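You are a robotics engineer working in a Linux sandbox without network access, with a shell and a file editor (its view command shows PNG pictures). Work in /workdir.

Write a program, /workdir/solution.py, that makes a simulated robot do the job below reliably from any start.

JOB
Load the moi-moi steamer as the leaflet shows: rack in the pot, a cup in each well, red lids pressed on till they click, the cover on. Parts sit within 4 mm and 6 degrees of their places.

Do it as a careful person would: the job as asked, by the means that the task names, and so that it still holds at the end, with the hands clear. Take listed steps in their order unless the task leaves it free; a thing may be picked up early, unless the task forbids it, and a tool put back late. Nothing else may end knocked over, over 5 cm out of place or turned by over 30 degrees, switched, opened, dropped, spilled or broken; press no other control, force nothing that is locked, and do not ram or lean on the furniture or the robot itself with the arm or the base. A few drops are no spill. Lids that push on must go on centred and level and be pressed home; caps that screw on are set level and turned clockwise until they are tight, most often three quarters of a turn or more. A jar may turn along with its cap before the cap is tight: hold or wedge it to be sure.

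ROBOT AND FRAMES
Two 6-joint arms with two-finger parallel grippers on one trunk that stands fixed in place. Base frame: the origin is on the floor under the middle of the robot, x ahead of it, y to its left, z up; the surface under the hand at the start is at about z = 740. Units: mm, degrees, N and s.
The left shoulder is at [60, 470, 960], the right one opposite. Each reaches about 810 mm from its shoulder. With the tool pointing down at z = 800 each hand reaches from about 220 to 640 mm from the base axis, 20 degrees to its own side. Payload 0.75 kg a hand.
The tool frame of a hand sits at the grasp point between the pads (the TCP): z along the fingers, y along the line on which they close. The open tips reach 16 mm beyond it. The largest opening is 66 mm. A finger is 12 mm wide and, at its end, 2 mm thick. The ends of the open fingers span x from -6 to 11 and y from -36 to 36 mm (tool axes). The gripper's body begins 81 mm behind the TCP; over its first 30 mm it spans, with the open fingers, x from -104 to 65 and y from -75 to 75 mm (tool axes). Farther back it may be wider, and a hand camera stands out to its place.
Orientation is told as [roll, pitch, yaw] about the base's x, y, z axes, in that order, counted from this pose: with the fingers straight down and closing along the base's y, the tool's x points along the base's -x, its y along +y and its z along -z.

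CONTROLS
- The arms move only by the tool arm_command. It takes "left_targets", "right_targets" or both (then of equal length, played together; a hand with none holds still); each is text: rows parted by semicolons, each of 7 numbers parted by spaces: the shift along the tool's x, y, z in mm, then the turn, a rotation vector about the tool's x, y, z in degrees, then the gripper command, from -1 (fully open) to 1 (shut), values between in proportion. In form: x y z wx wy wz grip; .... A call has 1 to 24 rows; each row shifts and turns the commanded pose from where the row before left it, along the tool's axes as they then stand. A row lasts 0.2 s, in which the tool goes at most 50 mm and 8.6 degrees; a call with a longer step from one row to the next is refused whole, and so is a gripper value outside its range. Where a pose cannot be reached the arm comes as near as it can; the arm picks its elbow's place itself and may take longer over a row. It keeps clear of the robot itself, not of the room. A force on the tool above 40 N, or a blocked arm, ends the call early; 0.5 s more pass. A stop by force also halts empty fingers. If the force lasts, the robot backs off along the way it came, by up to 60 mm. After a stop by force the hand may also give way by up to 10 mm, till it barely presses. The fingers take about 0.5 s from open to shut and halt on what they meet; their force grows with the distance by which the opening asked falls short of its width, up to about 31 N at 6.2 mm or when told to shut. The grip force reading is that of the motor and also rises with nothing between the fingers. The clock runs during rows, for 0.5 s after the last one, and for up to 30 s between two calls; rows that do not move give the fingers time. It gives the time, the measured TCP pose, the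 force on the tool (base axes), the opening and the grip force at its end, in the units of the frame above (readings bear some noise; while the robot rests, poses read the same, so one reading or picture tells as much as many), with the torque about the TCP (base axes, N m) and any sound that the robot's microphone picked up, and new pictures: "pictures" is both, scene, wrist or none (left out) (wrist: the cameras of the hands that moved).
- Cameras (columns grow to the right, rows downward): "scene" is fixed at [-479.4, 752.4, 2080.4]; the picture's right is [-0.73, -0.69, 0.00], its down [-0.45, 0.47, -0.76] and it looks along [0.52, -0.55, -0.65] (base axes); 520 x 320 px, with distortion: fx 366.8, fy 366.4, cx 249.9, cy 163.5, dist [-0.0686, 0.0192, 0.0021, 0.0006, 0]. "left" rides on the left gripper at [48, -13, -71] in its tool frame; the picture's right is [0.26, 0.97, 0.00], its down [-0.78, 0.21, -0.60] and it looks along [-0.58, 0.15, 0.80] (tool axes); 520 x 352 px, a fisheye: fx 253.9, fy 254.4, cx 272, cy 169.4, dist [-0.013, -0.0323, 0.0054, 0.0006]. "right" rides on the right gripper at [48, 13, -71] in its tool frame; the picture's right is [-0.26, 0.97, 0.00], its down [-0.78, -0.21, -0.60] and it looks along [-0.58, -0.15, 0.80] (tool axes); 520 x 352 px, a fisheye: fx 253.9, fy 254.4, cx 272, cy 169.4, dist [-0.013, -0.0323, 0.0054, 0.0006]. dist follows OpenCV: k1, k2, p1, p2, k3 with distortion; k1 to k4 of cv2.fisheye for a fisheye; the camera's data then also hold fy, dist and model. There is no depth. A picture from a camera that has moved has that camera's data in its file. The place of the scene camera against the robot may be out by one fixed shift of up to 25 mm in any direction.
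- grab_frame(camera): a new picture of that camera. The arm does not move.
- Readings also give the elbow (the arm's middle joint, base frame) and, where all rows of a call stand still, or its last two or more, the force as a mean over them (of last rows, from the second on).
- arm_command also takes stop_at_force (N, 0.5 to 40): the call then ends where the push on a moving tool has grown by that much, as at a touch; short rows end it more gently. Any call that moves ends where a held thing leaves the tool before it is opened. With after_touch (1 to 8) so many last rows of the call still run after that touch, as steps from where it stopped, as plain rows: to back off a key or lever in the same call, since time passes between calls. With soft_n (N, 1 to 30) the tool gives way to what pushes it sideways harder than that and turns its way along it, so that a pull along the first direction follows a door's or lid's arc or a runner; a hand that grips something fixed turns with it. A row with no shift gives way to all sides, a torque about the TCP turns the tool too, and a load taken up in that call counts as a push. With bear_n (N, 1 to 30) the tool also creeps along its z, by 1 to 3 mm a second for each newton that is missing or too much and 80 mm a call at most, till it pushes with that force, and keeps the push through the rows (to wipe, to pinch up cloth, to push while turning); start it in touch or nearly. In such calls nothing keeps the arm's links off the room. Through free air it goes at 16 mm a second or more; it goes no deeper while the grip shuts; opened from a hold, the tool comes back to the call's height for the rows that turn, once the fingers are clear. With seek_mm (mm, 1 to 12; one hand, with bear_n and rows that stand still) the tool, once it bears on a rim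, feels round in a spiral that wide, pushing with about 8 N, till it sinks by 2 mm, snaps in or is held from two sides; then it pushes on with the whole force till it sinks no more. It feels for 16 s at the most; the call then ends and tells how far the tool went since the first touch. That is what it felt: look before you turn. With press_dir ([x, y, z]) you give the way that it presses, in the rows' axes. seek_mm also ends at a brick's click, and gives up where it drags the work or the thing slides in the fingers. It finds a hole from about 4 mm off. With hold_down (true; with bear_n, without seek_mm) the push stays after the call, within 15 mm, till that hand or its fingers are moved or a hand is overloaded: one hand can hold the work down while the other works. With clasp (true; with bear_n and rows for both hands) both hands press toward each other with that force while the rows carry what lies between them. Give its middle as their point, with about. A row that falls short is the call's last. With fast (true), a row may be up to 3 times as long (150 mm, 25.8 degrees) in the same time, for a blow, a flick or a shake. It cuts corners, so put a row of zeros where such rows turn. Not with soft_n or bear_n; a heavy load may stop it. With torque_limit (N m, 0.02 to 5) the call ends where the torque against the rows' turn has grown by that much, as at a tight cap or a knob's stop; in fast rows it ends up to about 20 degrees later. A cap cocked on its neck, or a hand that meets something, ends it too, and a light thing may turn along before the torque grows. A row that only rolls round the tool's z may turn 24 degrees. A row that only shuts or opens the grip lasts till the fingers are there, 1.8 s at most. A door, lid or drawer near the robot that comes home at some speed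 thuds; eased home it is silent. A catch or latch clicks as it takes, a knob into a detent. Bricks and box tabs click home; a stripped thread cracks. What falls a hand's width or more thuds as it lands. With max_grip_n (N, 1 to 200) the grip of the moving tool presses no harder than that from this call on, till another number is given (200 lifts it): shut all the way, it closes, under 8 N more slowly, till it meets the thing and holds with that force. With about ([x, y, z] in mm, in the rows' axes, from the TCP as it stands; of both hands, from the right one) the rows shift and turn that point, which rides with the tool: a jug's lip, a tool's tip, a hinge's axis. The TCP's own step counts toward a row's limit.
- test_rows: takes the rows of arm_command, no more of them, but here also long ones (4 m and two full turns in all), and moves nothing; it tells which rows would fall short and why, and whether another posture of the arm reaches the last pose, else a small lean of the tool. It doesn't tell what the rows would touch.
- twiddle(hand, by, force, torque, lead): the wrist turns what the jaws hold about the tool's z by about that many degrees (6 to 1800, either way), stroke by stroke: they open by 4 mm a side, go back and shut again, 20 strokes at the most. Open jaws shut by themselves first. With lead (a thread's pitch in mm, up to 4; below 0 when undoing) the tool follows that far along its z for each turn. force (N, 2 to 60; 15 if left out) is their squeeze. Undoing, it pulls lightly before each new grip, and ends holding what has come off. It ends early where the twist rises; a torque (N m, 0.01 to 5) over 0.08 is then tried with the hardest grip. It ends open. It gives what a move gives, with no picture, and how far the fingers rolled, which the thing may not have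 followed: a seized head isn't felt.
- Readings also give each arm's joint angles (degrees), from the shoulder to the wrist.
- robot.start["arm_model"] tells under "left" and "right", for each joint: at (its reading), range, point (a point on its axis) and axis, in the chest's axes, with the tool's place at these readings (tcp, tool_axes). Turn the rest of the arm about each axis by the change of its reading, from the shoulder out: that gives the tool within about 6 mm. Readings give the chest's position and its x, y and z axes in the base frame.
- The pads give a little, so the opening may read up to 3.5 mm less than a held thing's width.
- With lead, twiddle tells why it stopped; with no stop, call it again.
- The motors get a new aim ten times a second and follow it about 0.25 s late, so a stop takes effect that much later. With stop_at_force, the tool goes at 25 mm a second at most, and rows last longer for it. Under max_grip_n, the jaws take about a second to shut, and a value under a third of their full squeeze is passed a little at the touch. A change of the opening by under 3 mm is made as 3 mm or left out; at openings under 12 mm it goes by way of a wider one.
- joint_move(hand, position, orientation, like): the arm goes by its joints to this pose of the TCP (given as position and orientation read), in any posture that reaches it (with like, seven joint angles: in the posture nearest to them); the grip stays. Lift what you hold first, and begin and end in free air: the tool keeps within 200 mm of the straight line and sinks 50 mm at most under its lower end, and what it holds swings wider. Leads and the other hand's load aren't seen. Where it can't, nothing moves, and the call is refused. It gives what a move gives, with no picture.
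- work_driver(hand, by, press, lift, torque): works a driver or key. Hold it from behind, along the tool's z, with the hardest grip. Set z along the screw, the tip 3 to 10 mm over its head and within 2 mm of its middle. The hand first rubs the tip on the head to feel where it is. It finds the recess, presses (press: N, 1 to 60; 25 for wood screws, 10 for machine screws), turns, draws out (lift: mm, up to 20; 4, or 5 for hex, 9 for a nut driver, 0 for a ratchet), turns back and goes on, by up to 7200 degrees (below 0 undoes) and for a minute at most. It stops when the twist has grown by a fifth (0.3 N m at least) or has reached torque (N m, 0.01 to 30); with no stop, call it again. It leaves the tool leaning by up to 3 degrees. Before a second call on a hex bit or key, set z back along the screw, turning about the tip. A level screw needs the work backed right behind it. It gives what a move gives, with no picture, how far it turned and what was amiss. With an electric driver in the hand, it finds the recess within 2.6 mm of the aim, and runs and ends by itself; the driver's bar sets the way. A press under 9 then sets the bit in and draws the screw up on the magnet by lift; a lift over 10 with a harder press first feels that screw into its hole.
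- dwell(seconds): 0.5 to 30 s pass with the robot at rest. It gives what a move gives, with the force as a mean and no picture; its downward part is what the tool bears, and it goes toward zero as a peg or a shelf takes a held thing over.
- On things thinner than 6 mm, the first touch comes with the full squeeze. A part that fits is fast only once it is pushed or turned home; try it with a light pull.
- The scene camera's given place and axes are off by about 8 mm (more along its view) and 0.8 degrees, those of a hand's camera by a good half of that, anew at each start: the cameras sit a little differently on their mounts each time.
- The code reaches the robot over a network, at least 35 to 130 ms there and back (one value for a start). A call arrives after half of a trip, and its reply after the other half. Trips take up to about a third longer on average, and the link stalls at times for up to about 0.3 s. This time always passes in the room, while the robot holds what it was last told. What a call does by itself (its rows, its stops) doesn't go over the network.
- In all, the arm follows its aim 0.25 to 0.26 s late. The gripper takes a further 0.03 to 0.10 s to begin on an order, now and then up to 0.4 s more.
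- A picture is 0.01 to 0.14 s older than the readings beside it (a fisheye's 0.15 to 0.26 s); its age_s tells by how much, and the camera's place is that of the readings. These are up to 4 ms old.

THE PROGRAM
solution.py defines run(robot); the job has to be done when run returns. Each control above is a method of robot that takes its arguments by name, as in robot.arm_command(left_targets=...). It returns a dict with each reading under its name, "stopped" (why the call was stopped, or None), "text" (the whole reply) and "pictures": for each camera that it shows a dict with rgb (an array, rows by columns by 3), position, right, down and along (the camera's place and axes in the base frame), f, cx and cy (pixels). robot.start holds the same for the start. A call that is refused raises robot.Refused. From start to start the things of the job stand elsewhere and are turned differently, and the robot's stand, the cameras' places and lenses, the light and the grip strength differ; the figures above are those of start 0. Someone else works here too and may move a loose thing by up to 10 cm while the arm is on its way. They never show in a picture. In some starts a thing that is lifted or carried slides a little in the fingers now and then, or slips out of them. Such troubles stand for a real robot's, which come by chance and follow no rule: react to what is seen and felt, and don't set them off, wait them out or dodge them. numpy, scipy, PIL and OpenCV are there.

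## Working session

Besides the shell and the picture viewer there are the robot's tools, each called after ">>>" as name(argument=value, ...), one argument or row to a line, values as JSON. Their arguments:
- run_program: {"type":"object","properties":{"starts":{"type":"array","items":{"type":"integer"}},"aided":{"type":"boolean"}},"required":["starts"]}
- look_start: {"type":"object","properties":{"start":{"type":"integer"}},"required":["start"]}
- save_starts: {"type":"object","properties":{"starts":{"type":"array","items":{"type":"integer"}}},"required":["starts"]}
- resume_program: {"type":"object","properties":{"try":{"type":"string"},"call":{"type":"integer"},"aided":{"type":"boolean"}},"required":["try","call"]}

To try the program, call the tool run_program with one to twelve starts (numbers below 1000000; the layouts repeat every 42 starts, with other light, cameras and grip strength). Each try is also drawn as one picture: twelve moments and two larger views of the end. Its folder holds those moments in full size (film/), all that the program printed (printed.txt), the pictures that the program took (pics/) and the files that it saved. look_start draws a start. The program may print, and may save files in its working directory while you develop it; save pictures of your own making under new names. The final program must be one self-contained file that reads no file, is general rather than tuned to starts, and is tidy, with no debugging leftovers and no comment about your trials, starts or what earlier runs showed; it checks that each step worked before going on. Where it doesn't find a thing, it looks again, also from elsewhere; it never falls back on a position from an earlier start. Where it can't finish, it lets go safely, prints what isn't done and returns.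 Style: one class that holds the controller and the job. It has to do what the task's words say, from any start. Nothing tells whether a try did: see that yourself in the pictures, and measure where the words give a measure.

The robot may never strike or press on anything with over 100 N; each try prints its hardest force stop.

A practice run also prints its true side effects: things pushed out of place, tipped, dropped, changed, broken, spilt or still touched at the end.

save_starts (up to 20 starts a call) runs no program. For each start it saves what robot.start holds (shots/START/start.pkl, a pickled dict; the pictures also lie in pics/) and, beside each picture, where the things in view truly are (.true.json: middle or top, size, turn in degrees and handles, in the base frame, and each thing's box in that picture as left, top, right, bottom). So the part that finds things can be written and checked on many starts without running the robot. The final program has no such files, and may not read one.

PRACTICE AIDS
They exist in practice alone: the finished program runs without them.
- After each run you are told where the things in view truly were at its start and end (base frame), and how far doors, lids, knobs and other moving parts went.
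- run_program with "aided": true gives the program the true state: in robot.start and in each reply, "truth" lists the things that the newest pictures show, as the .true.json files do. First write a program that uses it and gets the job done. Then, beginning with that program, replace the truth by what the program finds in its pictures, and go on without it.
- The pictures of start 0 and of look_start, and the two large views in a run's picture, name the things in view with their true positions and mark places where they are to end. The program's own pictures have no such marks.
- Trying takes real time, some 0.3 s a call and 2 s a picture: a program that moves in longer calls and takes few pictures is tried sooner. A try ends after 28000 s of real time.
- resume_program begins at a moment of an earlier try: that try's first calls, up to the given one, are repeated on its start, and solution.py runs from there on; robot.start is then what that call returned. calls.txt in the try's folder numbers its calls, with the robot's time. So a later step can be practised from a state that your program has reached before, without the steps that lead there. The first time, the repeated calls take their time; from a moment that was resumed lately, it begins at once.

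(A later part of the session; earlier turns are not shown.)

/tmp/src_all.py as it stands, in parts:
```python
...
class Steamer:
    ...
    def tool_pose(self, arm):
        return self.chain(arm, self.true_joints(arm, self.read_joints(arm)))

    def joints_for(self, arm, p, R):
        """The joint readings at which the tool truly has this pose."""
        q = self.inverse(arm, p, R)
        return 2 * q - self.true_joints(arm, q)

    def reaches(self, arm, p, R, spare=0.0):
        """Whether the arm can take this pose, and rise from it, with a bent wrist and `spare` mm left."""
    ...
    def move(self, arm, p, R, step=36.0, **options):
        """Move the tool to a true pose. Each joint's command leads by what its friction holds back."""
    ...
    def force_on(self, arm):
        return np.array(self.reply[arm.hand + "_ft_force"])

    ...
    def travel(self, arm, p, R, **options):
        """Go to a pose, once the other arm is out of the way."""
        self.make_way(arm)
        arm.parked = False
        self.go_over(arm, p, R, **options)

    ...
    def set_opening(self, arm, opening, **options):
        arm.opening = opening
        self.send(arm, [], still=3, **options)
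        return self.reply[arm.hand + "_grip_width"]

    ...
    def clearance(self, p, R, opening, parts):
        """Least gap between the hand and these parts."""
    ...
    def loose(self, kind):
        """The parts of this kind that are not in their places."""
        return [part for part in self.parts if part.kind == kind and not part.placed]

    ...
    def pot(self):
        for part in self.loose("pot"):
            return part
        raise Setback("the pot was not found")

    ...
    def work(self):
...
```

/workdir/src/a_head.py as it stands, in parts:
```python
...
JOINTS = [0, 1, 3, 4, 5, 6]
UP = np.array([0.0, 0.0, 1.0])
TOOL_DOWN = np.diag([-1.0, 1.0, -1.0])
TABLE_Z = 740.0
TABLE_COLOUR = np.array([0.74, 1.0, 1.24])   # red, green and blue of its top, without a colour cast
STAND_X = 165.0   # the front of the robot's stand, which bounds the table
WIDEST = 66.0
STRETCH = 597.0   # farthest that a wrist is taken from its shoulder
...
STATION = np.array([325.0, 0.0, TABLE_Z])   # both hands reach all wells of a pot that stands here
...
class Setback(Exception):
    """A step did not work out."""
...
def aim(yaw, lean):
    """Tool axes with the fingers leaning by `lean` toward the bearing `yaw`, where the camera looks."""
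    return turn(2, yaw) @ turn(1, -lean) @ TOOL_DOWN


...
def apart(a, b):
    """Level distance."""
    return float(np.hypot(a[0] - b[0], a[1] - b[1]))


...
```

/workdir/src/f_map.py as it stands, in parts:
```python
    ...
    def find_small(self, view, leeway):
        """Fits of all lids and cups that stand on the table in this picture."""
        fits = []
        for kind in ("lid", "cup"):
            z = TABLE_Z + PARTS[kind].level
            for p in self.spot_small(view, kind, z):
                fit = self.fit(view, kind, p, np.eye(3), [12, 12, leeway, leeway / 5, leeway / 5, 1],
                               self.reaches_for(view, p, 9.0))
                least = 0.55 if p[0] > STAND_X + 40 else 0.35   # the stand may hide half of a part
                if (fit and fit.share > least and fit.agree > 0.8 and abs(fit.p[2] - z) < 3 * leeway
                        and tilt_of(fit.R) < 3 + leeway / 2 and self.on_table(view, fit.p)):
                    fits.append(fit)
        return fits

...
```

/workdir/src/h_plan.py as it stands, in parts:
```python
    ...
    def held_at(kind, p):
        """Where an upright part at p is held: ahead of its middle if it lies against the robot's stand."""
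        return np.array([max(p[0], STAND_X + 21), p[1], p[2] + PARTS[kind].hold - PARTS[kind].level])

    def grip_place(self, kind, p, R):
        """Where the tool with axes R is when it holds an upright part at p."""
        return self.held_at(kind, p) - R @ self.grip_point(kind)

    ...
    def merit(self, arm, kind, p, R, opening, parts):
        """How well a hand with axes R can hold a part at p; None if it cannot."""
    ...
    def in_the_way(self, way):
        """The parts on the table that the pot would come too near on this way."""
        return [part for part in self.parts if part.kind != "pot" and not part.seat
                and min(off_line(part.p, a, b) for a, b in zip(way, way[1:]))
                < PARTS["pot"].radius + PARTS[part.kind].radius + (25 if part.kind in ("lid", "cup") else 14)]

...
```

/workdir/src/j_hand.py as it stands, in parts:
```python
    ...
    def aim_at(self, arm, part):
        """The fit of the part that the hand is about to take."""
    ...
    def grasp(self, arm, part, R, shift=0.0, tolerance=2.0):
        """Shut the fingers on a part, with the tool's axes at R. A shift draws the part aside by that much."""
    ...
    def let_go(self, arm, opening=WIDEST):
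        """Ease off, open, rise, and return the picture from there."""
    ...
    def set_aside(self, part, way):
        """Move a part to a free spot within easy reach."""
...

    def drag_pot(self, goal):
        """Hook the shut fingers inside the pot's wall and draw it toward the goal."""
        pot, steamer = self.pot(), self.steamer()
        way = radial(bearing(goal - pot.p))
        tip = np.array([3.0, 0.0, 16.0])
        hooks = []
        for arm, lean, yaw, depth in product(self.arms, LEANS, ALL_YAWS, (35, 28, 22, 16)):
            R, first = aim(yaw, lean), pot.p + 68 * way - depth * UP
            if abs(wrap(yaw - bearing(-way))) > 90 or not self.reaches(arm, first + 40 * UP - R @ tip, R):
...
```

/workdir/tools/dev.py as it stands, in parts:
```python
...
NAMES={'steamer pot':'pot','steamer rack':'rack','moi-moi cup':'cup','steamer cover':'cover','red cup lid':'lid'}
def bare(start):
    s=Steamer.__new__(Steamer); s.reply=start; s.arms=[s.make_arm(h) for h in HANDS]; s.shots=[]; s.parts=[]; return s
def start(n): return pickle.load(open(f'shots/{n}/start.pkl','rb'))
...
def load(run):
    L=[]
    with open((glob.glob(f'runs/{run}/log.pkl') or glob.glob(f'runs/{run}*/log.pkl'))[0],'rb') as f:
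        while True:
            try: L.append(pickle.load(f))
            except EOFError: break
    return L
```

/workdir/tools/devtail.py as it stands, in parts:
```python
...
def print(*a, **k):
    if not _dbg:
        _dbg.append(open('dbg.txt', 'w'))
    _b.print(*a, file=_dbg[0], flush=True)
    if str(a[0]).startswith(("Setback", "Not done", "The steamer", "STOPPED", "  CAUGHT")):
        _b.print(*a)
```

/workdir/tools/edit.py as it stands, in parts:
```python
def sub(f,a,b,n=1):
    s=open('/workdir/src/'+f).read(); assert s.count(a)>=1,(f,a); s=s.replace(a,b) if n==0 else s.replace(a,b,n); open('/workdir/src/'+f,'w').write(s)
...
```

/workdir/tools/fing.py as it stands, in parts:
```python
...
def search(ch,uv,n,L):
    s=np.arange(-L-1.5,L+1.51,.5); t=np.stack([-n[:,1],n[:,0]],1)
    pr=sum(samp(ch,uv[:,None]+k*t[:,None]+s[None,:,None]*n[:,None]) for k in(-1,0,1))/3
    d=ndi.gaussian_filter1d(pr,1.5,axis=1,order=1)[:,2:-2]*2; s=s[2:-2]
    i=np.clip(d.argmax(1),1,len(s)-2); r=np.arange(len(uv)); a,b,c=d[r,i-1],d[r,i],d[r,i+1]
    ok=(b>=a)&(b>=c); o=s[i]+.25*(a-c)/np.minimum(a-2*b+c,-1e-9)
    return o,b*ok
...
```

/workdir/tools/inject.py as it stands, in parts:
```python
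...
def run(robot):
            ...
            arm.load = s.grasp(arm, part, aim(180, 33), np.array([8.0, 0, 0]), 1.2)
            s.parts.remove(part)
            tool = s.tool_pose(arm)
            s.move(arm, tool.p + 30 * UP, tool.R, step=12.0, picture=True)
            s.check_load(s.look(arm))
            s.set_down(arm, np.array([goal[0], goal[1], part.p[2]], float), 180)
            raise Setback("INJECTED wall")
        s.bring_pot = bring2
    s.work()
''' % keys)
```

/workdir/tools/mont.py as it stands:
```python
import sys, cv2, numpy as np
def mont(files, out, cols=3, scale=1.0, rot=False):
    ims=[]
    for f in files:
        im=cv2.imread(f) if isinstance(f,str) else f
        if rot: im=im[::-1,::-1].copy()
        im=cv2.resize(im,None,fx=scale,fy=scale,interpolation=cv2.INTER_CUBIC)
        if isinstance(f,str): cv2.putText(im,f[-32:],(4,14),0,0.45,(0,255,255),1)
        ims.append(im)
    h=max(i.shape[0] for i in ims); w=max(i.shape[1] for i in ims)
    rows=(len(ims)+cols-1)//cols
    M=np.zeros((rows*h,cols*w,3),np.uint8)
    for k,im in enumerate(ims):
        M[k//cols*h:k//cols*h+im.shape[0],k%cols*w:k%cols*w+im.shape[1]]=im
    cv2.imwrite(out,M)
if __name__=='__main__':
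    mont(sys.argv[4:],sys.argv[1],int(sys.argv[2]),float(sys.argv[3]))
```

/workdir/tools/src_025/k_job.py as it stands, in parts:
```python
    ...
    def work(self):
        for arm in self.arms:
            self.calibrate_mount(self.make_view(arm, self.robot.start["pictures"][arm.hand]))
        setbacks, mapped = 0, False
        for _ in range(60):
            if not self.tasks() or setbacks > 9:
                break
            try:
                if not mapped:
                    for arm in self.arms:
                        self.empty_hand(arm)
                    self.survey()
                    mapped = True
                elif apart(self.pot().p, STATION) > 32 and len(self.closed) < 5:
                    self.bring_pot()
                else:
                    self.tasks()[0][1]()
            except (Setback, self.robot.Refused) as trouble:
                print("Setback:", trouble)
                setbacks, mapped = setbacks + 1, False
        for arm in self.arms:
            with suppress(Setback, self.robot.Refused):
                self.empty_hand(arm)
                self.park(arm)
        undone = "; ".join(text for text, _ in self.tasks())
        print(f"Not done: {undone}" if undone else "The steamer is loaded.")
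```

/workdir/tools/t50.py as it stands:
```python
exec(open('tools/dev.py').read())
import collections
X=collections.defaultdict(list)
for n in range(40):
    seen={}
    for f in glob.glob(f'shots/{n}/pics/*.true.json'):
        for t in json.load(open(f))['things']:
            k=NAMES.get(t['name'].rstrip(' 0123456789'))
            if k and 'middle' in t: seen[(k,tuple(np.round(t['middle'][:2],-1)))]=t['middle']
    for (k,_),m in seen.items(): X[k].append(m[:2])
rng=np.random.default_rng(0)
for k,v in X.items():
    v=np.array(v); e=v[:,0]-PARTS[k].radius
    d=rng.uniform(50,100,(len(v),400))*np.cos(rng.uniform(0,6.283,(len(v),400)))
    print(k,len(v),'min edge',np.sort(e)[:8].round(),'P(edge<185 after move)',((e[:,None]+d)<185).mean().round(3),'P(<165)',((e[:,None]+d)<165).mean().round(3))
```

```bash
cd /workdir && sed -i "s/'middle' in t/'centre' in t/; s/t\['middle'\]/t['centre']/g" tools/t50.py && python3 tools/t50.py; cat > tools/t51.py <<'E'
exec(open('tools/dev.py').read())
import re
for d in sorted(glob.glob('runs/02[1457]_start*')+glob.glob('runs/032_start*')):
    try: L=open(d+'/dbg.txt').read().split('\n')
    except: continue
    for i,l in enumerate(L):
        m=re.match(r'Setback: a (\w+) is not where it was',l)
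        if m:
            k=m.group(1)
            prev=next(x for x in L[i::-1] if x.startswith(('fetch','aside','centre')))
            p=np.array(re.search(r'\[([^\]]*)\]',prev).group(1).split(),float) if '[' in prev else None
            nxt=next((x for x in L[i:] if x.startswith('survey')),'')
            old=next(x for x in L[i::-1] if x.startswith('survey'))
            f=lambda s:np.array(re.findall(k+r'\((-?\d+),(-?\d+)\)',s),float).reshape(-1,2)
            N,O=f(nxt),f(old)
            c=[n for n in N if np.linalg.norm(O-n,axis=1).min()>6 and np.linalg.norm(n-p[:2])<130]
            print(d,k,p[:2],[(n-p[:2],np.linalg.norm(n-p[:2]).round()) for n in c])
E
python3 tools/t51.py
```

```text
pot 40 min edge [426. 427. 428. 434. 434. 435. 438. 438.] P(edge<185 after move) 0.0 P(<165) 0.0
rack 40 min edge [445. 456. 459. 471. 473. 476. 478. 478.] P(edge<185 after move) 0.0 P(<165) 0.0
cup 200 min edge [200. 202. 212. 212. 215. 219. 223. 224.] P(edge<185 after move) 0.022 P(<165) 0.012
cover 40 min edge [429. 438. 438. 448. 449. 450. 452. 452.] P(edge<185 after move) 0.0 P(<165) 0.0
lid 199 min edge [189. 201. 209. 214. 215. 222. 224. 233.] P(edge<185 after move) 0.023 P(<165) 0.013
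runs/024_start0 cup [277.2  116.51] [(array([  5.8 , -75.51]), np.float64(76.0))]
runs/024_start12 cup [343.95 -32.1 ] [(array([18.05, 54.1 ]), np.float64(57.0))]
runs/024_start3 cup [415.32 579.32] [(array([45.68, 52.68]), np.float64(70.0))]
runs/024_start8 lid [340.09 -33.03] [(array([-64.09,  20.03]), np.float64(67.0))]
runs/024_start9 lid [ 698.88 -476.18] []
runs/025_start16 lid [ 241.92 -104.42] []
runs/025_start17 lid [ 454.17 -512.38] [(array([ -2.17, -53.62]), np.float64(54.0))]
runs/025_start21 lid [ 733.3 -325.9] [(array([-19.3,  94.9]), np.float64(97.0))]
runs/027_start23 cup [483.54 398.76] [(array([-31.54,  47.24]), np.float64(57.0))]
runs/027_start34 cover [ 559.2  -168.54] []
runs/027_start34 cover [ 558.53 -167.3 ] []
runs/027_start34 cover [ 559.29 -167.97] []
runs/027_start34 cover [ 557.6  -167.04] []
runs/027_start34 cover [ 559.23 -167.62] []
runs/027_start34 cover [ 559.3  -168.11] []
runs/027_start34 cover [ 557.77 -167.33] []
runs/027_start34 cover [ 559.22 -167.8 ] []
runs/027_start34 cover [ 559.12 -168.28] []
runs/027_start34 cover [ 557.69 -167.12] []
runs/032_start33 rack [634.31 153.56] [(array([  8.69, -52.56]), np.float64(53.0))]
runs/032_start34 cup [293.73 151.7 ] [(array([76.27, 23.3 ]), np.float64(80.0))]
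runs/032_start37 rack [591.48 351.03] [(array([37.52, 60.97]), np.float64(72.0))]
runs/032_start38 lid [ 459.76 -447.51] [(array([-82.76,  25.51]), np.float64(87.0))]
```

```bash
cd /workdir && ls -d runs/02[89]* runs/03[01]*; for d in runs/03[01]*; do echo == $d; cut -c1-220 $d/dbg.txt | head -40; sed -n '/^def run/,/^class _Rec/p' $d/solution.py | head -40; done
```

```text
== runs/03[01]*ls: cannot access 'runs/02[89]*': No such file or directory
ls: cannot access 'runs/03[01]*': No such file or directory
cut: 'runs/03[01]*/dbg.txt': No such file or directory
sed: can't read runs/03[01]*/solution.py: No such file or directory
```

```bash
cd /workdir && ls runs | tr '\n' ' '; echo; for d in runs/026*; do echo == $d; ls $d; cut -c1-220 $d/dbg.txt | head -40; sed -n '/^def run/,/^class _Rec/p' $d/solution.py | head -40; done; grep -n "STOPPED" -B14 -A3 runs/032_start16/dbg.txt | cut -c1-200
```

```text
003_start0 004_start0 005_start2 005_start6 005_start7 006_start2 007_start26 008_start26 009_start0 009_start12 009_start26 009_start33 010_start26 011_start26 012_start26 012_start3 013_start14 013_start56 014_start14 014_start56 015_start14 016_start14 017_start14 018_start0 018_start14 018_start26 019_start14 020_start14 020_start26 021_start0 021_start14 021_start26 022_start0 022_start5 023_start0 023_start14 023_start26 023_start5 024_start0 024_start1 024_start10 024_start11 024_start12 024_start2 024_start3 024_start4 024_start6 024_start7 024_start8 024_start9 025_start11 025_start12 025_start13 025_start15 025_start16 025_start17 025_start18 025_start19 025_start2 025_start20 025_start21 025_start4 026_start16 027_start16 027_start22 027_start23 027_start24 027_start25 027_start27 027_start28 027_start29 027_start30 027_start31 027_start32 027_start34 032_start1012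 032_start16 032_start26 032_start33 032_start34 032_start35 032_start36 032_start37 032_start38 032_start39 032_start5 032_start8 
== runs/026_start16
calls.txt
dbg.txt
film
film.png
log.pkl
pics
printed.txt
solution.py
Not done -136 180 15    b50   b33   b12    ok    ok    ok reach True gap 60
Not done -136 180 28    b46   b22    ok    ok    ok    ok reach True gap 39
Not done -136 180 38    b46   b21    ok    ok    ok    ok reach True gap 22
Not done -136 180 45    b46   b20    ok    ok    ok    ok reach True gap 10
Not done -136 180 52    b46   b25    ok    ok    ok    ok reach True gap -2
Not done -136 160 15    b70   b53   b34   b14    ok    ok reach True gap 60
Not done -136 160 28    b60   b39   b17    ok    ok    ok reach True gap 39
Not done -136 160 38    b61   b39   b15    ok    ok    ok reach True gap 22
Not done -136 160 45    b59   b39   b12    ok    ok    ok reach True gap 10
Not done -136 160 52    b61   b41   b12    ok    ok    ok reach True gap -2
Not done -136 140 15    b86   b71   b55   b36   b17    ok reach True gap 60
Not done -136 140 28    b79   b61   b42   b20    ok    ok reach True gap 39
Not done -136 140 38    b76   b56   b34   b12    ok    ok reach True gap 22
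Not done -136 140 45    b73   b52   b31    b7    ok    ok reach True gap 10
Not done -136 140 52    b73   b52   b30    ok    ok    ok reach True gap -2
Not done -136 0 -15    b48   b27    b5    ok    ok    ok reach True gap 70
Not done -136 0 -28    b48   b22    ok    ok    ok    ok reach True gap 40
Not done -136 0 -38    b46   b17    ok    ok    ok    ok reach True gap 16
Not done -136 0 -45    b46   b16    ok    ok    ok    ok reach True gap -2
Not done -136 0 -52    b45    ok    ok    ok    ok    ok reach True gap -19
Not done -136 30 -15    b75   b57   b40   b24    b4    ok reach True gap 70
Not done -136 30 -28    b69   b49   b30    b8    ok    ok reach True gap 40
Not done -136 30 -38    b69   b49   b28    ok    ok    ok reach True gap 16
Not done -136 30 -45    b72   b51   b28    ok    ok    ok reach True gap -2
Not done -136 30 -52    b71   b51   b27    ok    ok    ok reach True gap -19
Not done -136 90 0    b95   b80   b66   b50   b30   b11 reach True gap 80
Not done -300 180 15    b50   b31   b11    ok    ok    ok reach True gap 60
Not done -300 180 28    b47   b21    ok    ok    ok    ok reach True gap 39
Not done -300 180 38    b46   b19    ok    ok    ok    ok reach True gap 22
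Not done -300 180 45    b46   b19    ok    ok    ok    ok reach True gap 10
Not done -300 180 52    b45   b18    ok    ok    ok    ok reach False gap -2
Not done -300 160 15    b69   b53   b34   b14    ok    ok reach True gap 60
Not done -300 160 28    b60   b38   b16    ok    ok    ok reach True gap 39
Not done -300 160 38    b59   b39   b13    ok    ok    ok reach True gap 22
Not done -300 160 45    b59   b39   b11    ok    ok    ok reach True gap 10
Not done -300 160 52    b60   b41    b9    ok    ok    ok reach True gap -2
Not done -300 140 15    b86   b70   b55   b36   b16    ok reach True gap 60
Not done -300 140 28    b79   b61   b41   b20    ok    ok reach True gap 39
Not done -300 140 38    b75   b55   b32   b12    ok    ok reach True gap 22
Not done -300 140 45    b73   b50   b28    b5    ok    ok reach True gap 10
def run(robot):
    import re
    s = Steamer(robot)
    s.park(s.arms[0]); arm = s.arms[1]
    s.travel(arm, np.array([330., -200, 950]), aim(100, 0))
    for y in (-136, -300, 0):
        for yaw, sign in ((180, 1), (160, 1), (140, 1), (0, -1), (30, -1), (90, 0)):
            for lean in ((15, 28, 38, 45, 52) if sign else (0,)):
                row = ""
                for x in (150, 165, 180, 195, 210, 225):
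                    R = aim(yaw, sign * lean)
                    p = s.grip_place("lid", np.array([x, y, 752.]), R)
                    low, high = (s.joints_for(arm, p + d * np.array([1, 0, 1.]), R) for d in (0, 90))
                    path = s.route(arm, arm.command, high, 100.0)[::-3][::-1] + [low]
                    t = robot.test_rows(right_targets=s.rows_for(arm, path))["text"]
                    m = re.findall(r"short by ([\d.]+)", t)
                    row += " %5s" % ("ok" if "every row" in t else ("b" if "body" in t else "r") + "%.0f" % float(m[-1]) if m else "?")
                print("Not done", y, yaw, sign * lean, row, "reach", s.reaches(arm, p, R), "gap %.0f" % s.clearance(p, R, 66, []))


class _Rec:
def run(robot):
    np.set_printoptions(suppress=True, linewidth=170, precision=2)
    _run(_Rec(robot))


import builtins as _b
_dbg = []
def print(*a, **k):
    if not _dbg:
        _dbg.append(open('dbg.txt', 'w'))
    _b.print(*a, file=_dbg[0], flush=True)
    if str(a[0]).startswith(("Setback", "Not done", "The steamer", "STOPPED", "  CAUGHT")):
        _b.print(*a)
1-Setback-free note: scenario ('wall', 'lid', (240, -104), (179, -136))
2-survey cover(573,-209) rack(589,312) pot(562,79) lid(346,137) cup(657,514) cup(528,557) cup(428,352) cup(386,481) lid(392,-219) cup(364,267) lid(242,-104) lid(683,-389) lid(386,-407)
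3-  aim [-0.38  0.09 -0.4 ] 0.61 0.1 1
4-  aim [-0.89  0.04 -0.6 ] 0.81 0.3 1
5-      miss [-9.1   0.65 30.35] [0.5 1.8 2.5]
6-      miss [-4.12 -3.29 19.8 ] [-5.2 -5.2  3. ]
7-      miss [-0.47 -0.92 13.76] [-4.5 -5.3  3.3]
8-      miss [ 0.21 -0.12  6.67] [-4.1 -5.4  2.4]
9-      miss [ 0.57 -0.19 -0.05] [-5.4 -5.8  2.6]
10-  grip [ 8.57 -0.19 -0.05] 54.2 32.8
11-  load [-0.51 -0.13  0.23] [ 0.02  0.04 -0.  ] 0.82 1.0 54.2
12:STOPPED out of reach ["right hand out of reach, approached as far as the arm can: row 3 (row 3: the arm would meet the robot's body; short by 8.0 mm and 0.0 degrees)"]
13-Setback: the arm was stopped on its way
14-  load [ 0.59 -0.05  0.42] [-0.    1.97 -0.03] 0.83 1.0 54.2
15-  load [-0.16  0.04 -0.07] [-0.06  0.09 -0.  ] 0.79 0.98 54.2
```

```bash
cd /workdir && cp -r src tools/src_032 && python3 - <<'E'
exec(open('tools/edit.py').read())
sub('a_head.py','STAND_X = 165.0   # the front of the robot\'s stand, which bounds the table\n','STAND_X = 180.0   # the front of the robot\'s stand; a lid can slide under it\n')
sub('a_head.py','UP = np.array([0.0, 0.0, 1.0])\n','AHEAD, UP = np.array([1.0, 0.0, 0.0]), np.array([0.0, 0.0, 1.0])\n')
sub('f_map.py','STAND_X + 40','STAND_X + 25')
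sub('h_plan.py','''ahead of its middle if it lies against the robot's stand."""
        return np.array([max(p[0], STAND_X + 21),''','''ahead of its middle if that is under the robot's stand."""
        return np.array([max(p[0], STAND_X),''')
sub('j_hand.py','''    def drag_pot(self, goal):''','''    def draw_out(self, part):
        """Reach in from the front and slide a part away from the robot's stand."""
        arm, R, spot = self.arms[int(part.p[1] < 0)], aim(180, 30), part.p + 60 * AHEAD
        way = [spot, spot + 40 * AHEAD]
        for other in self.in_the_way(way):
            if other is not part:
                self.set_aside(other, way)
        if self.merit(arm, part.kind, spot, R, WIDEST, [other for other in self.parts if other is not part]) is None:
            raise Setback(f"a {part.kind} at the robot's stand is out of reach")
        self.travel(arm, self.grip_place(part.kind, spot, R) + 75 * UP, R, picture=True)
        place = self.grip_place(part.kind, self.aim_at(arm, part).p, R)
        for opening, out in ((WIDEST, 55), (WIDEST, 0), (0.0, 65)):
            self.set_opening(arm, opening)
            self.move(arm, place + out * AHEAD, R, step=10.0)
            print("  draw", self.tool_pose(arm).p - place, self.force_on(arm), self.reply[arm.hand + "_grip_width"])  # dbg
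        self.let_go(arm)
        raise Setback(f"a {part.kind} lay at the robot's stand")

    def drag_pot(self, goal):''')
sub('k_job.py','''            try:
                if not mapped:''','''            cornered = [part for part in self.parts if part.p[0] < STAND_X + 34]
            try:
                if not mapped:''')
sub('k_job.py','''                elif apart(self.pot().p, STATION) > 32''','''                elif cornered:
                    self.draw_out(cornered[0])
                elif apart(self.pot().p, STATION) > 32''')
E
cat > tools/t52.py <<'E'
exec(open('tools/dev.py').read())
s=bare(start(0))
for y in range(-650,1,50):
    arm=s.arms[1]
    print(y,[[int(s.reaches(arm,s.grip_place('lid',np.array([x,y,752.]),aim(180,l)),aim(180,l),4.0)) for x in (180,240)] for l in (28,30,35,40)], s.joints_for(arm,s.grip_place('lid',np.array([180,y,752.]),aim(180,30)),aim(180,30)))
print(s.arms[1].limits)
for n in range(40):
    seen={}
    for f in glob.glob(f'shots/{n}/pics/*.true.json'):
        for t in json.load(open(f))['things']:
            k=NAMES.get(t['name'])
            if k and t['centre'][0]<275: seen[(k,tuple(t['centre'][:2]))]=1
    if seen: print(n,list(seen))
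E
python3 tools/t52.py
```

```text
-650 [[1, 1], [1, 1], [1, 1], [1, 1]] [-38.81  23.65 134.4  -24.58  48.88 161.88]
-600 [[1, 1], [1, 1], [0, 0], [0, 0]] [-30.15  21.39 140.39 -20.23  46.57 167.51]
-550 [[0, 0], [0, 0], [0, 0], [0, 0]] [-19.66  19.87 144.75 -13.82  44.75 172.72]
-500 [[0, 0], [0, 0], [0, 0], [0, 0]] [ -7.61  19.08 147.17  -5.51  43.67 177.39]
-450 [[0, 0], [0, 0], [0, 0], [0, 0]] [   5.13   19.01  147.39    3.72   43.56 -178.25]
-400 [[0, 0], [0, 0], [0, 0], [0, 0]] [  17.4    19.65  145.39   12.32   44.47 -173.68]
-350 [[1, 1], [0, 0], [0, 0], [0, 0]] [  28.23   21.03  141.38   19.14   46.17 -168.58]
-300 [[1, 1], [1, 1], [1, 1], [1, 1]] [  37.25   23.15  135.69   23.88   48.4  -163.01]
-250 [[1, 1], [1, 1], [1, 1], [1, 1]] [  44.54   25.98  128.58   26.82   51.02 -157.2 ]
-200 [[1, 1], [1, 1], [1, 1], [1, 1]] [  50.37   29.5   120.25   28.41   54.02 -151.35]
-150 [[1, 1], [1, 1], [1, 1], [1, 1]] [  55.05   33.68  110.74   29.08   57.48 -145.55]
-100 [[1, 1], [1, 1], [1, 1], [1, 1]] [  58.85   38.59   99.92   29.14   61.49 -139.81]
-50 [[1, 1], [1, 1], [1, 1], [1, 1]] [  61.97   44.38   87.45   28.83   66.26 -134.08]
0 [[1, 1], [1, 1], [1, 1], [1, 1]] [  64.55   51.47   72.5    28.31   72.19 -128.14]
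[[-175.  175.]
 [-104.   70.]
 [   2.  178.]
 [-175.  175.]
 [-105.  126.]
 [-175.  175.]]
4 [('lid', (217.0, -200.0))]
6 [('cup', (239.0, 387.0)), ('cup', (271.0, 285.0))]
8 [('lid', (261.0, -242.0))]
10 [('cup', (269.0, 164.0))]
14 [('cup', (227.0, 217.0))]
15 [('cup', (266.0, 203.0))]
16 [('lid', (237.0, -106.0))]
18 [('lid', (264.0, -210.0))]
19 [('cup', (229.0, 215.0)), ('lid', (252.0, -341.0))]
21 [('cup', (266.0, 360.0))]
22 [('cup', (239.0, 159.0))]
28 [('cup', (242.0, 180.0))]
29 [('lid', (250.0, -198.0))]
30 [('cup', (246.0, 191.0)), ('lid', (229.0, -171.0)), ('lid', (265.0, -85.0))]
31 [('lid', (242.0, -153.0))]
34 [('cup', (252.0, 311.0))]
36 [('lid', (243.0, -348.0))]
38 [('lid', (262.0, -134.0))]
39 [('cup', (250.0, 392.0)), ('cup', (251.0, 220.0)), ('lid', (264.0, -247.0))]
```

```bash
cd /workdir && cat > tools/t53.py <<'E'
exec(open('tools/dev.py').read())
s=bare(start(0))
for y in range(-650,1,50):
    arm=s.arms[1]
    print(y,[[int(s.reaches(arm,s.grip_place('lid',np.array([x,y,z]),aim(0,-l)),aim(0,-l),4.0)) for x,z in ((180,752.),(240,752.),(240,900.))] for l in (28,30,35)], s.joints_for(arm,s.grip_place('lid',np.array([180,y,752.]),aim(0,-30)),aim(0,-30)))
E
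python3 tools/t53.py; grep "Not done" runs/026_start16/dbg.txt | grep " 0 -"
```

```text
-650 [[1, 1, 1], [1, 1, 1], [1, 1, 1]] [-38.24  24.5  133.57 -24.23  48.95 -17.85]
-600 [[1, 1, 1], [1, 1, 1], [1, 1, 1]] [-29.64  22.3  139.5  -19.89  46.61 -12.28]
-550 [[1, 1, 1], [1, 1, 1], [1, 1, 1]] [-19.29  20.82 143.8  -13.56  44.78  -7.15]
-500 [[1, 1, 1], [1, 1, 1], [1, 1, 1]] [ -7.46  20.06 146.17  -5.39  43.68  -2.56]
-450 [[1, 1, 1], [1, 1, 1], [1, 1, 1]] [  5.03  19.99 146.39   3.65  43.58   1.72]
-400 [[1, 1, 1], [1, 1, 1], [1, 1, 1]] [ 17.07  20.61 144.43  12.09  44.5    6.21]
-350 [[1, 1, 1], [1, 1, 1], [1, 1, 1]] [ 27.75  21.95 140.48  18.81  46.21  11.23]
-300 [[1, 1, 1], [1, 1, 1], [1, 1, 1]] [ 36.69  24.01 134.85  23.52  48.46  16.73]
-250 [[1, 1, 1], [1, 1, 1], [1, 1, 1]] [ 43.95  26.79 127.8   26.48  51.11  22.5 ]
-200 [[1, 1, 1], [1, 1, 1], [1, 1, 1]] [ 49.8   30.24 119.52  28.11  54.15  28.33]
-150 [[1, 1, 1], [1, 1, 1], [1, 1, 1]] [ 54.5   34.38 110.03  28.81  57.63  34.12]
-100 [[1, 1, 1], [1, 1, 1], [1, 1, 1]] [58.33 39.26 99.22 28.91 61.68 39.86]
-50 [[1, 1, 1], [1, 1, 1], [1, 1, 1]] [61.48 45.04 86.73 28.63 66.49 45.61]
0 [[1, 1, 1], [1, 1, 1], [1, 1, 1]] [64.1  52.14 71.71 28.14 72.48 51.57]
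Not done -136 0 -15    b48   b27    b5    ok    ok    ok reach True gap 70
Not done -136 0 -28    b48   b22    ok    ok    ok    ok reach True gap 40
Not done -136 0 -38    b46   b17    ok    ok    ok    ok reach True gap 16
Not done -136 0 -45    b46   b16    ok    ok    ok    ok reach True gap -2
Not done -136 0 -52    b45    ok    ok    ok    ok    ok reach True gap -19
Not done -300 0 -15    b47   b26    b4    ok    ok    ok reach True gap 70
Not done -300 0 -28    b48   b21    ok    ok    ok    ok reach True gap 40
Not done -300 0 -38    b44   b16    ok    ok    ok    ok reach True gap 16
Not done -300 0 -45    b44   b13    ok    ok    ok    ok reach True gap -2
Not done -300 0 -52    b44    ok    ok    ok    ok    ok reach True gap -19
Not done 0 0 -15    b48   b27    b5    ok    ok    ok reach True gap 70
Not done 0 0 -28    b49   b26    ok    ok    ok    ok reach True gap 40
Not done 0 0 -38    b46   b21    ok    ok    ok    r5 reach True gap 16
Not done 0 0 -45    b48   b23    ok    ok    r8    r8 reach True gap -2
Not done 0 0 -52    b45   b23    r7   r11   r11   r11 reach False gap -19
```

```bash
cd /workdir && sed -i 's/aim(180, 30), part.p + 60/aim(0, -30), part.p + 60/' src/j_hand.py && python3 - <<'E'
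s=open('tools/inject.py').read()
s=s.replace('''    s.work()
\'\'\' % keys)''','''    if what and what[0] == "tuck":
        _, kind, near, goal = what
        bring, survey, draw = s.bring_pot, s.survey, s.draw_out
        state = dict(drawn=0)
        def bring2():
            s.bring_pot = bring
            part = min(s.loose(kind), key=lambda part: apart(part.p, near))
            arm, R, g = s.arms[int(goal[1] < 0)], aim(0, -30), np.array([goal[0], goal[1], part.p[2]], float)
            for other in list(s.parts):
                if other is not part and other.kind in ("lid", "cup") and min(
                        s.clearance(s.grip_place(kind, q, R), R, WIDEST, [other]) for q in (part.p, g, g + 55 * AHEAD)) < 8:
                    s.set_aside(other, [part.p, part.p + 60 * AHEAD])
            off = max(STAND_X - goal[0], 0.0)
            s.grasp(arm, part, R, off * AHEAD, 1.2)
            place = s.grip_place(kind, g, R)
            s.move(arm, place + 40 * AHEAD, R, step=10.0)
            s.move(arm, place, R, step=10.0)
            s.set_opening(arm, WIDEST)
            s.move(arm, place + 55 * AHEAD, R, step=10.0)
            s.let_go(arm)
            state["in"] = True
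            raise Setback("INJECTED tuck")
        def survey2():
            survey()
            if state.get("in"):
                near = [(p.kind, p.p[:2].round()) for p in s.parts if p.kind in ("lid", "cup") and p.p[0] < 280]
                print("Setback-free note:", len(s.parts), near)
                if not any(p.p[0] < STAND_X + 34 for p in s.parts):
                    raise StopIteration
        s.bring_pot, s.survey = bring2, survey2
        try:
            s.work()
        except StopIteration:
            pass
        return
    s.work()
\'\'\' % keys)''')
open('tools/inject.py','w').write(s)
E
python3 tools/inject.py "{16:('tuck','lid',(237,-106),(173,-136)),30:('tuck','lid',(229,-171),(168,-171)),31:('tuck','lid',(242,-153),(190,-153)),36:('tuck','lid',(243,-348),(176,-400)),19:('tuck','lid',(252,-341),(203,-341)),14:('tuck','cup',(227,217),(210,217)),6:('tuck','cup',(239,387),(210,387)),38:('tuck','lid',(262,-134),(180,-70))}" && tools/build.sh /tmp/tail.py
```

```text
1674 solution.py
```

>>> run_program(
  starts=[16,30,31,36,19,14,6,38],
  aided=true,
)

```text
start 16: the program ran to its end; ended at 302 s after 119 calls; force stops 0; side effects: none; picture: runs/033_start16/film.png
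truly, at the start (base frame, mm): steamer pot middle [560.0, 72.0, 790.0], turned -1.0 degrees; steamer rack middle [590.0, 305.0, 782.0], turned -90.0 degrees; moi-moi cup middle [364.0, 263.0, 765.0], turned 159.0 degrees; moi-moi cup middle [429.0, 347.0, 765.0], turned -80.0 degrees; moi-moi cup middle [388.0, 476.0, 765.0], turned -83.0 degrees; moi-moi cup middle [660.0, 507.0, 765.0], turned 150.0 degrees; moi-moi cup middle [531.0, 551.0, 765.0], turned 64.0 degrees; steamer cover middle [567.0, -215.0, 760.0], turned -84.0 degrees; red cup lid middle [344.0, 134.0, 746.0], turned -66.0 degrees; red cup lid middle [237.0, -106.0, 746.0], turned -105.0 degrees; red cup lid middle [386.0, -222.0, 746.0], turned 55.0 degrees; red cup lid middle [377.0, -410.0, 746.0], turned 36.0 degrees; red cup lid middle [673.0, -396.0, 746.0], turned -80.0 degrees
truly, at the end (base frame, mm): steamer pot middle [560.0, 72.0, 790.0], turned -1.0 degrees; steamer rack middle [590.0, 305.0, 782.0], turned -90.0 degrees; moi-moi cup middle [364.0, 263.0, 765.0], turned 159.0 degrees; moi-moi cup middle [429.0, 347.0, 765.0], turned -80.0 degrees; moi-moi cup middle [388.0, 476.0, 765.0], turned -83.0 degrees; moi-moi cup middle [660.0, 507.0, 765.0], turned 150.0 degrees; moi-moi cup middle [531.0, 551.0, 765.0], turned 64.0 degrees; steamer cover middle [567.0, -215.0, 760.0], turned -84.0 degrees; red cup lid middle [344.0, 134.0, 746.0], turned -66.0 degrees; red cup lid middle [227.0, -136.0, 746.0], turned -102.0 degrees; red cup lid middle [393.0, -299.0, 746.0], turned 45.0 degrees; red cup lid middle [377.0, -410.0, 746.0], turned 36.0 degrees; red cup lid middle [673.0, -396.0, 746.0], turned -80.0 degrees
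Setback-free note: scenario ('tuck', 'lid', (237, -106), (173, -136))
STOPPED out of reach ["right hand out of reach, approached as far as the arm can: row 6 (row 6: the arm would meet the robot's body; short by 4.0 mm and 0.0 degrees)"]
Setback: INJECTED tuck
Setback-free note: 13 [('lid', array([ 178., -135.]))]
STOPPED out of reach ["right hand out of reach, approached as far as the arm can: row 7 (row 7: the arm would meet the robot's body; short by 4.0 mm and 0.0 degrees)"]
Setback: a lid lay at the robot's stand
Setback-free note: 13 [('lid', array([ 233., -134.]))]

start 30: the program ran to its end; ended at 361 s after 203 calls; force stops 0; side effects: none; picture: runs/033_start30/film.png
truly, at the start (base frame, mm): steamer pot middle [560.0, 63.0, 790.0], turned 1.0 degrees; steamer rack middle [580.0, 310.0, 782.0], turned -84.0 degrees; moi-moi cup middle [246.0, 191.0, 765.0], turned 123.0 degrees; moi-moi cup middle [372.0, 247.0, 765.0], turned -72.0 degrees; moi-moi cup middle [279.0, 306.0, 765.0], turned 22.0 degrees; moi-moi cup middle [324.0, 450.0, 765.0], turned -166.0 degrees; moi-moi cup middle [479.0, 550.0, 765.0], turned 165.0 degrees; steamer cover middle [553.0, -215.0, 760.0], turned -109.0 degrees; red cup lid middle [355.0, 137.0, 746.0], turned 8.0 degrees; red cup lid middle [229.0, -171.0, 746.0], turned 18.0 degrees; red cup lid middle [362.0, -293.0, 746.0], turned 3.0 degrees; red cup lid middle [265.0, -85.0, 746.0], turned -14.0 degrees; red cup lid middle [536.0, -455.0, 746.0], turned 44.0 degrees
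truly, at the end (base frame, mm): steamer pot middle [560.0, 63.0, 790.0], turned 1.0 degrees; steamer rack middle [580.0, 310.0, 782.0], turned -84.0 degrees; moi-moi cup middle [246.0, 191.0, 765.0], turned 123.0 degrees; moi-moi cup middle [372.0, 247.0, 765.0], turned -72.0 degrees; moi-moi cup middle [279.0, 306.0, 765.0], turned 22.0 degrees; moi-moi cup middle [324.0, 450.0, 765.0], turned -166.0 degrees; moi-moi cup middle [479.0, 550.0, 765.0], turned 165.0 degrees; steamer cover middle [553.0, -215.0, 760.0], turned -109.0 degrees; red cup lid middle [355.0, 137.0, 746.0], turned 8.0 degrees; red cup lid middle [226.0, -170.0, 746.0], turned 19.0 degrees; red cup lid middle [393.0, -339.0, 746.0], turned -37.0 degrees; red cup lid middle [299.0, 37.0, 746.0], turned -15.0 degrees; red cup lid middle [536.0, -455.0, 746.0], turned 44.0 degrees
Setback-free note: scenario ('tuck', 'lid', (229, -171), (168, -171))
Setback: INJECTED tuck
Setback-free note: 13 [('cup', array([277., 305.])), ('cup', array([243., 190.])), ('lid', array([264., -86.])), ('lid', array([ 166., -172.]))]
Setback: a lid lay at the robot's stand
Setback-free note: 13 [('cup', array([277., 306.])), ('cup', array([244., 191.])), ('lid', array([ 225., -170.]))]

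start 31: the program ran to its end; ended at 252 s after 108 calls; force stops 0; side effects: none; picture: runs/033_start31/film.png
truly, at the start (base frame, mm): steamer pot middle [546.0, 146.0, 790.0], turned 0.0 degrees; steamer rack middle [597.0, 385.0, 782.0], turned -95.0 degrees; moi-moi cup middle [321.0, 186.0, 765.0], turned 98.0 degrees; moi-moi cup middle [393.0, 359.0, 765.0], turned 55.0 degrees; moi-moi cup middle [621.0, 574.0, 765.0], turned 135.0 degrees; moi-moi cup middle [425.0, 631.0, 765.0], turned 167.0 degrees; moi-moi cup middle [301.0, 383.0, 765.0], turned -69.0 degrees; steamer cover middle [580.0, -132.0, 760.0], turned -91.0 degrees; red cup lid middle [388.0, -83.0, 746.0], turned 123.0 degrees; red cup lid middle [462.0, -329.0, 746.0], turned 77.0 degrees; red cup lid middle [314.0, 65.0, 746.0], turned -104.0 degrees; red cup lid middle [242.0, -153.0, 746.0], turned -86.0 degrees; red cup lid middle [581.0, -330.0, 746.0], turned -4.0 degrees
truly, at the end (base frame, mm): steamer pot middle [546.0, 146.0, 790.0], turned 0.0 degrees; steamer rack middle [597.0, 385.0, 782.0], turned -95.0 degrees; moi-moi cup middle [321.0, 186.0, 765.0], turned 98.0 degrees; moi-moi cup middle [393.0, 359.0, 765.0], turned 55.0 degrees; moi-moi cup middle [621.0, 574.0, 765.0], turned 135.0 degrees; moi-moi cup middle [425.0, 631.0, 765.0], turned 167.0 degrees; moi-moi cup middle [301.0, 383.0, 765.0], turned -69.0 degrees; steamer cover middle [580.0, -132.0, 760.0], turned -91.0 degrees; red cup lid middle [410.0, 8.0, 746.0], turned 123.0 degrees; red cup lid middle [462.0, -329.0, 746.0], turned 77.0 degrees; red cup lid middle [314.0, 65.0, 746.0], turned -104.0 degrees; red cup lid middle [248.0, -155.0, 746.0], turned -85.0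 degrees; red cup lid middle [581.0, -330.0, 746.0], turned -4.0 degrees
Setback-free note: scenario ('tuck', 'lid', (242, -153), (190, -153))
Setback: INJECTED tuck
Setback-free note: 13 [('lid', array([ 188., -155.]))]
Setback: a lid lay at the robot's stand
Setback-free note: 13 [('lid', array([ 248., -151.]))]

start 36: the program ran to its end; ended at 208 s after 78 calls; force stops 0; side effects: none; picture: runs/033_start36/film.png
truly, at the start (base frame, mm): steamer pot middle [550.0, -50.0, 790.0], turned 0.0 degrees; steamer rack middle [597.0, 216.0, 782.0], turned -86.0 degrees; moi-moi cup middle [304.0, -2.0, 765.0], turned -48.0 degrees; moi-moi cup middle [320.0, 167.0, 765.0], turned 151.0 degrees; moi-moi cup middle [291.0, 306.0, 765.0], turned 149.0 degrees; moi-moi cup middle [440.0, 347.0, 765.0], turned -12.0 degrees; moi-moi cup middle [549.0, 424.0, 765.0], turned 11.0 degrees; steamer cover middle [686.0, -448.0, 760.0], turned 19.0 degrees; red cup lid middle [511.0, -205.0, 746.0], turned -103.0 degrees; red cup lid middle [243.0, -348.0, 746.0], turned -35.0 degrees; red cup lid middle [440.0, -314.0, 746.0], turned -120.0 degrees; red cup lid middle [389.0, -583.0, 746.0], turned -17.0 degrees; red cup lid middle [365.0, -213.0, 746.0], turned 94.0 degrees
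truly, at the end (base frame, mm): steamer pot middle [550.0, -50.0, 790.0], turned 0.0 degrees; steamer rack middle [597.0, 216.0, 782.0], turned -86.0 degrees; moi-moi cup middle [304.0, -2.0, 765.0], turned -48.0 degrees; moi-moi cup middle [320.0, 167.0, 765.0], turned 151.0 degrees; moi-moi cup middle [291.0, 306.0, 765.0], turned 149.0 degrees; moi-moi cup middle [440.0, 347.0, 765.0], turned -12.0 degrees; moi-moi cup middle [549.0, 424.0, 765.0], turned 11.0 degrees; steamer cover middle [686.0, -448.0, 760.0], turned 19.0 degrees; red cup lid middle [511.0, -205.0, 746.0], turned -103.0 degrees; red cup lid middle [228.0, -395.0, 746.0], turned -36.0 degrees; red cup lid middle [440.0, -314.0, 746.0], turned -120.0 degrees; red cup lid middle [389.0, -583.0, 746.0], turned -17.0 degrees; red cup lid middle [365.0, -213.0, 746.0], turned 94.0 degrees
Setback-free note: scenario ('tuck', 'lid', (243, -348), (176, -400))
Setback: INJECTED tuck
Setback-free note: 13 [('lid', array([ 173., -398.]))]
Setback: a lid lay at the robot's stand
Setback-free note: 13 [('lid', array([ 227., -397.]))]

start 19: the program ran to its end; ended at 358 s after 155 calls; force stops 0; side effects: none; picture: runs/033_start19/film.png
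truly, at the start (base frame, mm): steamer pot middle [558.0, 57.0, 790.0], turned 1.0 degrees; steamer rack middle [580.0, 304.0, 782.0], turned -90.0 degrees; moi-moi cup middle [344.0, -51.0, 765.0], turned -140.0 degrees; moi-moi cup middle [229.0, 215.0, 765.0], turned -122.0 degrees; moi-moi cup middle [597.0, 516.0, 765.0], turned -165.0 degrees; moi-moi cup middle [356.0, 416.0, 765.0], turned -133.0 degrees; moi-moi cup middle [461.0, 556.0, 765.0], turned 93.0 degrees; steamer cover middle [571.0, -250.0, 760.0], turned -90.0 degrees; red cup lid middle [347.0, 235.0, 746.0], turned -37.0 degrees; red cup lid middle [303.0, -170.0, 746.0], turned 23.0 degrees; red cup lid middle [252.0, -341.0, 746.0], turned -64.0 degrees; red cup lid middle [366.0, -315.0, 746.0], turned -27.0 degrees; red cup lid middle [448.0, -422.0, 746.0], turned -12.0 degrees
truly, at the end (base frame, mm): steamer pot middle [558.0, 57.0, 790.0], turned 1.0 degrees; steamer rack middle [580.0, 304.0, 782.0], turned -90.0 degrees; moi-moi cup middle [344.0, -51.0, 765.0], turned -140.0 degrees; moi-moi cup middle [229.0, 215.0, 765.0], turned -122.0 degrees; moi-moi cup middle [597.0, 516.0, 765.0], turned -165.0 degrees; moi-moi cup middle [356.0, 416.0, 765.0], turned -133.0 degrees; moi-moi cup middle [461.0, 556.0, 765.0], turned 93.0 degrees; steamer cover middle [571.0, -250.0, 760.0], turned -90.0 degrees; red cup lid middle [347.0, 235.0, 746.0], turned -37.0 degrees; red cup lid middle [303.0, -170.0, 746.0], turned 23.0 degrees; red cup lid middle [242.0, -403.0, 746.0], turned -56.0 degrees; red cup lid middle [408.0, -140.0, 746.0], turned 4.0 degrees; red cup lid middle [487.0, -446.0, 746.0], turned -22.0 degrees
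Setback-free note: scenario ('tuck', 'lid', (252, -341), (203, -341))
Setback: INJECTED tuck
Setback-free note: 13 [('cup', array([230., 215.])), ('lid', array([ 203., -341.]))]
Setback: a lid lay at the robot's stand
Setback-free note: 13 [('cup', array([230., 214.])), ('lid', array([ 190., -402.]))]
Setback: a lid lay at the robot's stand
Setback-free note: 13 [('cup', array([229., 215.])), ('lid', array([ 239., -403.]))]

start 14: the program ran to its end; ended at 140 s after 54 calls; force stops 0; side effects: none; picture: runs/033_start14/film.png
truly, at the start (base frame, mm): steamer pot middle [554.0, 51.0, 790.0], turned 1.0 degrees; steamer rack middle [581.0, 303.0, 782.0], turned -98.0 degrees; moi-moi cup middle [413.0, 240.0, 765.0], turned -156.0 degrees; moi-moi cup middle [227.0, 217.0, 765.0], turned 93.0 degrees; moi-moi cup middle [296.0, 311.0, 765.0], turned -40.0 degrees; moi-moi cup middle [425.0, 476.0, 765.0], turned 10.0 degrees; moi-moi cup middle [649.0, 497.0, 765.0], turned -165.0 degrees; steamer cover middle [588.0, -227.0, 760.0], turned -92.0 degrees; red cup lid middle [309.0, 192.0, 746.0], turned 15.0 degrees; red cup lid middle [536.0, -400.0, 746.0], turned 177.0 degrees; red cup lid middle [383.0, -398.0, 746.0], turned -150.0 degrees; red cup lid middle [370.0, -198.0, 746.0], turned -81.0 degrees; red cup lid middle [329.0, -305.0, 746.0], turned 140.0 degrees
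truly, at the end (base frame, mm): steamer pot middle [554.0, 51.0, 790.0], turned 1.0 degrees; steamer rack middle [581.0, 303.0, 782.0], turned -98.0 degrees; moi-moi cup middle [413.0, 240.0, 765.0], turned -156.0 degrees; moi-moi cup middle [223.0, 217.0, 765.0], turned 94.0 degrees; moi-moi cup middle [296.0, 311.0, 765.0], turned -40.0 degrees; moi-moi cup middle [425.0, 476.0, 765.0], turned 10.0 degrees; moi-moi cup middle [649.0, 497.0, 765.0], turned -165.0 degrees; steamer cover middle [588.0, -227.0, 760.0], turned -92.0 degrees; red cup lid middle [326.0, 247.0, 746.0], turned 15.0 degrees; red cup lid middle [536.0, -400.0, 746.0], turned 177.0 degrees; red cup lid middle [383.0, -398.0, 746.0], turned -150.0 degrees; red cup lid middle [370.0, -198.0, 746.0], turned -81.0 degrees; red cup lid middle [329.0, -305.0, 746.0], turned 140.0 degrees
Setback-free note: scenario ('tuck', 'cup', (227, 217), (210, 217))
Setback: INJECTED tuck
Setback-free note: 13 [('cup', array([218., 215.]))]

start 6: the program ran to its end; ended at 467 s after 204 calls; force stops 0; side effects: none; picture: runs/033_start6/film.png
truly, at the start (base frame, mm): steamer pot middle [550.0, 50.0, 790.0], turned 0.0 degrees; steamer rack middle [561.0, 340.0, 782.0], turned -89.0 degrees; moi-moi cup middle [347.0, 83.0, 765.0], turned 130.0 degrees; moi-moi cup middle [239.0, 387.0, 765.0], turned 144.0 degrees; moi-moi cup middle [343.0, 544.0, 765.0], turned -84.0 degrees; moi-moi cup middle [271.0, 285.0, 765.0], turned -25.0 degrees; moi-moi cup middle [501.0, 516.0, 765.0], turned 97.0 degrees; steamer cover middle [577.0, -219.0, 760.0], turned -84.0 degrees; red cup lid middle [397.0, -323.0, 746.0], turned -18.0 degrees; red cup lid middle [395.0, -136.0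, 746.0], turned 24.0 degrees; red cup lid middle [696.0, -392.0, 746.0], turned 174.0 degrees; red cup lid middle [392.0, -438.0, 746.0], turned -32.0 degrees; red cup lid middle [636.0, -514.0, 746.0], turned 71.0 degrees
truly, at the end (base frame, mm): steamer pot middle [550.0, 50.0, 790.0], turned 0.0 degrees; steamer rack middle [561.0, 340.0, 782.0], turned -89.0 degrees; moi-moi cup middle [347.0, 83.0, 765.0], turned 130.0 degrees; moi-moi cup middle [265.0, 385.0, 765.0], turned 144.0 degrees; moi-moi cup middle [335.0, 608.0, 765.0], turned -45.0 degrees; moi-moi cup middle [284.0, 175.0, 765.0], turned -15.0 degrees; moi-moi cup middle [501.0, 516.0, 765.0], turned 97.0 degrees; steamer cover middle [577.0, -219.0, 760.0], turned -84.0 degrees; red cup lid middle [397.0, -323.0, 746.0], turned -18.0 degrees; red cup lid middle [395.0, -136.0, 746.0], turned 24.0 degrees; red cup lid middle [696.0, -392.0, 746.0], turned 174.0 degrees; red cup lid middle [392.0, -438.0, 746.0], turned -32.0 degrees; red cup lid middle [636.0, -514.0, 746.0], turned 71.0 degrees
Setback-free note: scenario ('tuck', 'cup', (239, 387), (210, 387))
Setback: INJECTED tuck
Setback-free note: 13 [('cup', array([211., 386.])), ('cup', array([269., 284.]))]
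STOPPED stopped in row 5 (left hand): the held thing left the tool; the commanded pose is now the measured one []
Setback: a part slipped from the fingers
Setback-free note: 12 [('cup', array([211., 385.]))]
Setback: a cup lay at the robot's stand
Setback-free note: 12 [('cup', array([263., 384.]))]

start 38: the program ran to its end; ended at 327 s after 155 calls; force stops 0; side effects: none; picture: runs/033_start38/film.png
truly, at the start (base frame, mm): steamer pot middle [559.0, 47.0, 790.0], turned -5.0 degrees; steamer rack middle [558.0, 297.0, 782.0], turned -87.0 degrees; moi-moi cup middle [299.0, 75.0, 765.0], turned -104.0 degrees; moi-moi cup middle [461.0, 451.0, 765.0], turned 97.0 degrees; moi-moi cup middle [380.0, 342.0, 765.0], turned -146.0 degrees; moi-moi cup middle [626.0, 514.0, 765.0], turned -110.0 degrees; moi-moi cup middle [383.0, 478.0, 765.0], turned 86.0 degrees; steamer cover middle [595.0, -210.0, 760.0], turned -90.0 degrees; red cup lid middle [326.0, -34.0, 746.0], turned 19.0 degrees; red cup lid middle [262.0, -134.0, 746.0], turned -139.0 degrees; red cup lid middle [367.0, -184.0, 746.0], turned -176.0 degrees; red cup lid middle [401.0, -348.0, 746.0], turned -168.0 degrees; red cup lid middle [454.0, -448.0, 746.0], turned 179.0 degrees
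truly, at the end (base frame, mm): steamer pot middle [559.0, 47.0, 790.0], turned -5.0 degrees; steamer rack middle [558.0, 297.0, 782.0], turned -87.0 degrees; moi-moi cup middle [349.0, 100.0, 765.0], turned -94.0 degrees; moi-moi cup middle [461.0, 451.0, 765.0], turned 97.0 degrees; moi-moi cup middle [380.0, 342.0, 765.0], turned -146.0 degrees; moi-moi cup middle [626.0, 514.0, 765.0], turned -110.0 degrees; moi-moi cup middle [383.0, 478.0, 765.0], turned 86.0 degrees; steamer cover middle [595.0, -210.0, 760.0], turned -90.0 degrees; red cup lid middle [313.0, 190.0, 746.0], turned -1.0 degrees; red cup lid middle [242.0, -70.0, 746.0], turned -138.0 degrees; red cup lid middle [400.0, -236.0, 746.0], turned 173.0 degrees; red cup lid middle [401.0, -348.0, 746.0], turned -168.0 degrees; red cup lid middle [454.0, -448.0, 746.0], turned 179.0 degrees
Setback-free note: scenario ('tuck', 'lid', (262, -134), (180, -70))
STOPPED out of reach ["right hand out of reach, approached as far as the arm can: row 5 (row 5: the arm would meet the robot's body; short by 3.0 mm and 0.0 degrees)"]
Setback: INJECTED tuck
Setback-free note: 13 [('lid', array([185., -70.]))]
Setback: a lid lay at the robot's stand
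Setback-free note: 13 [('lid', array([247., -70.]))]
```

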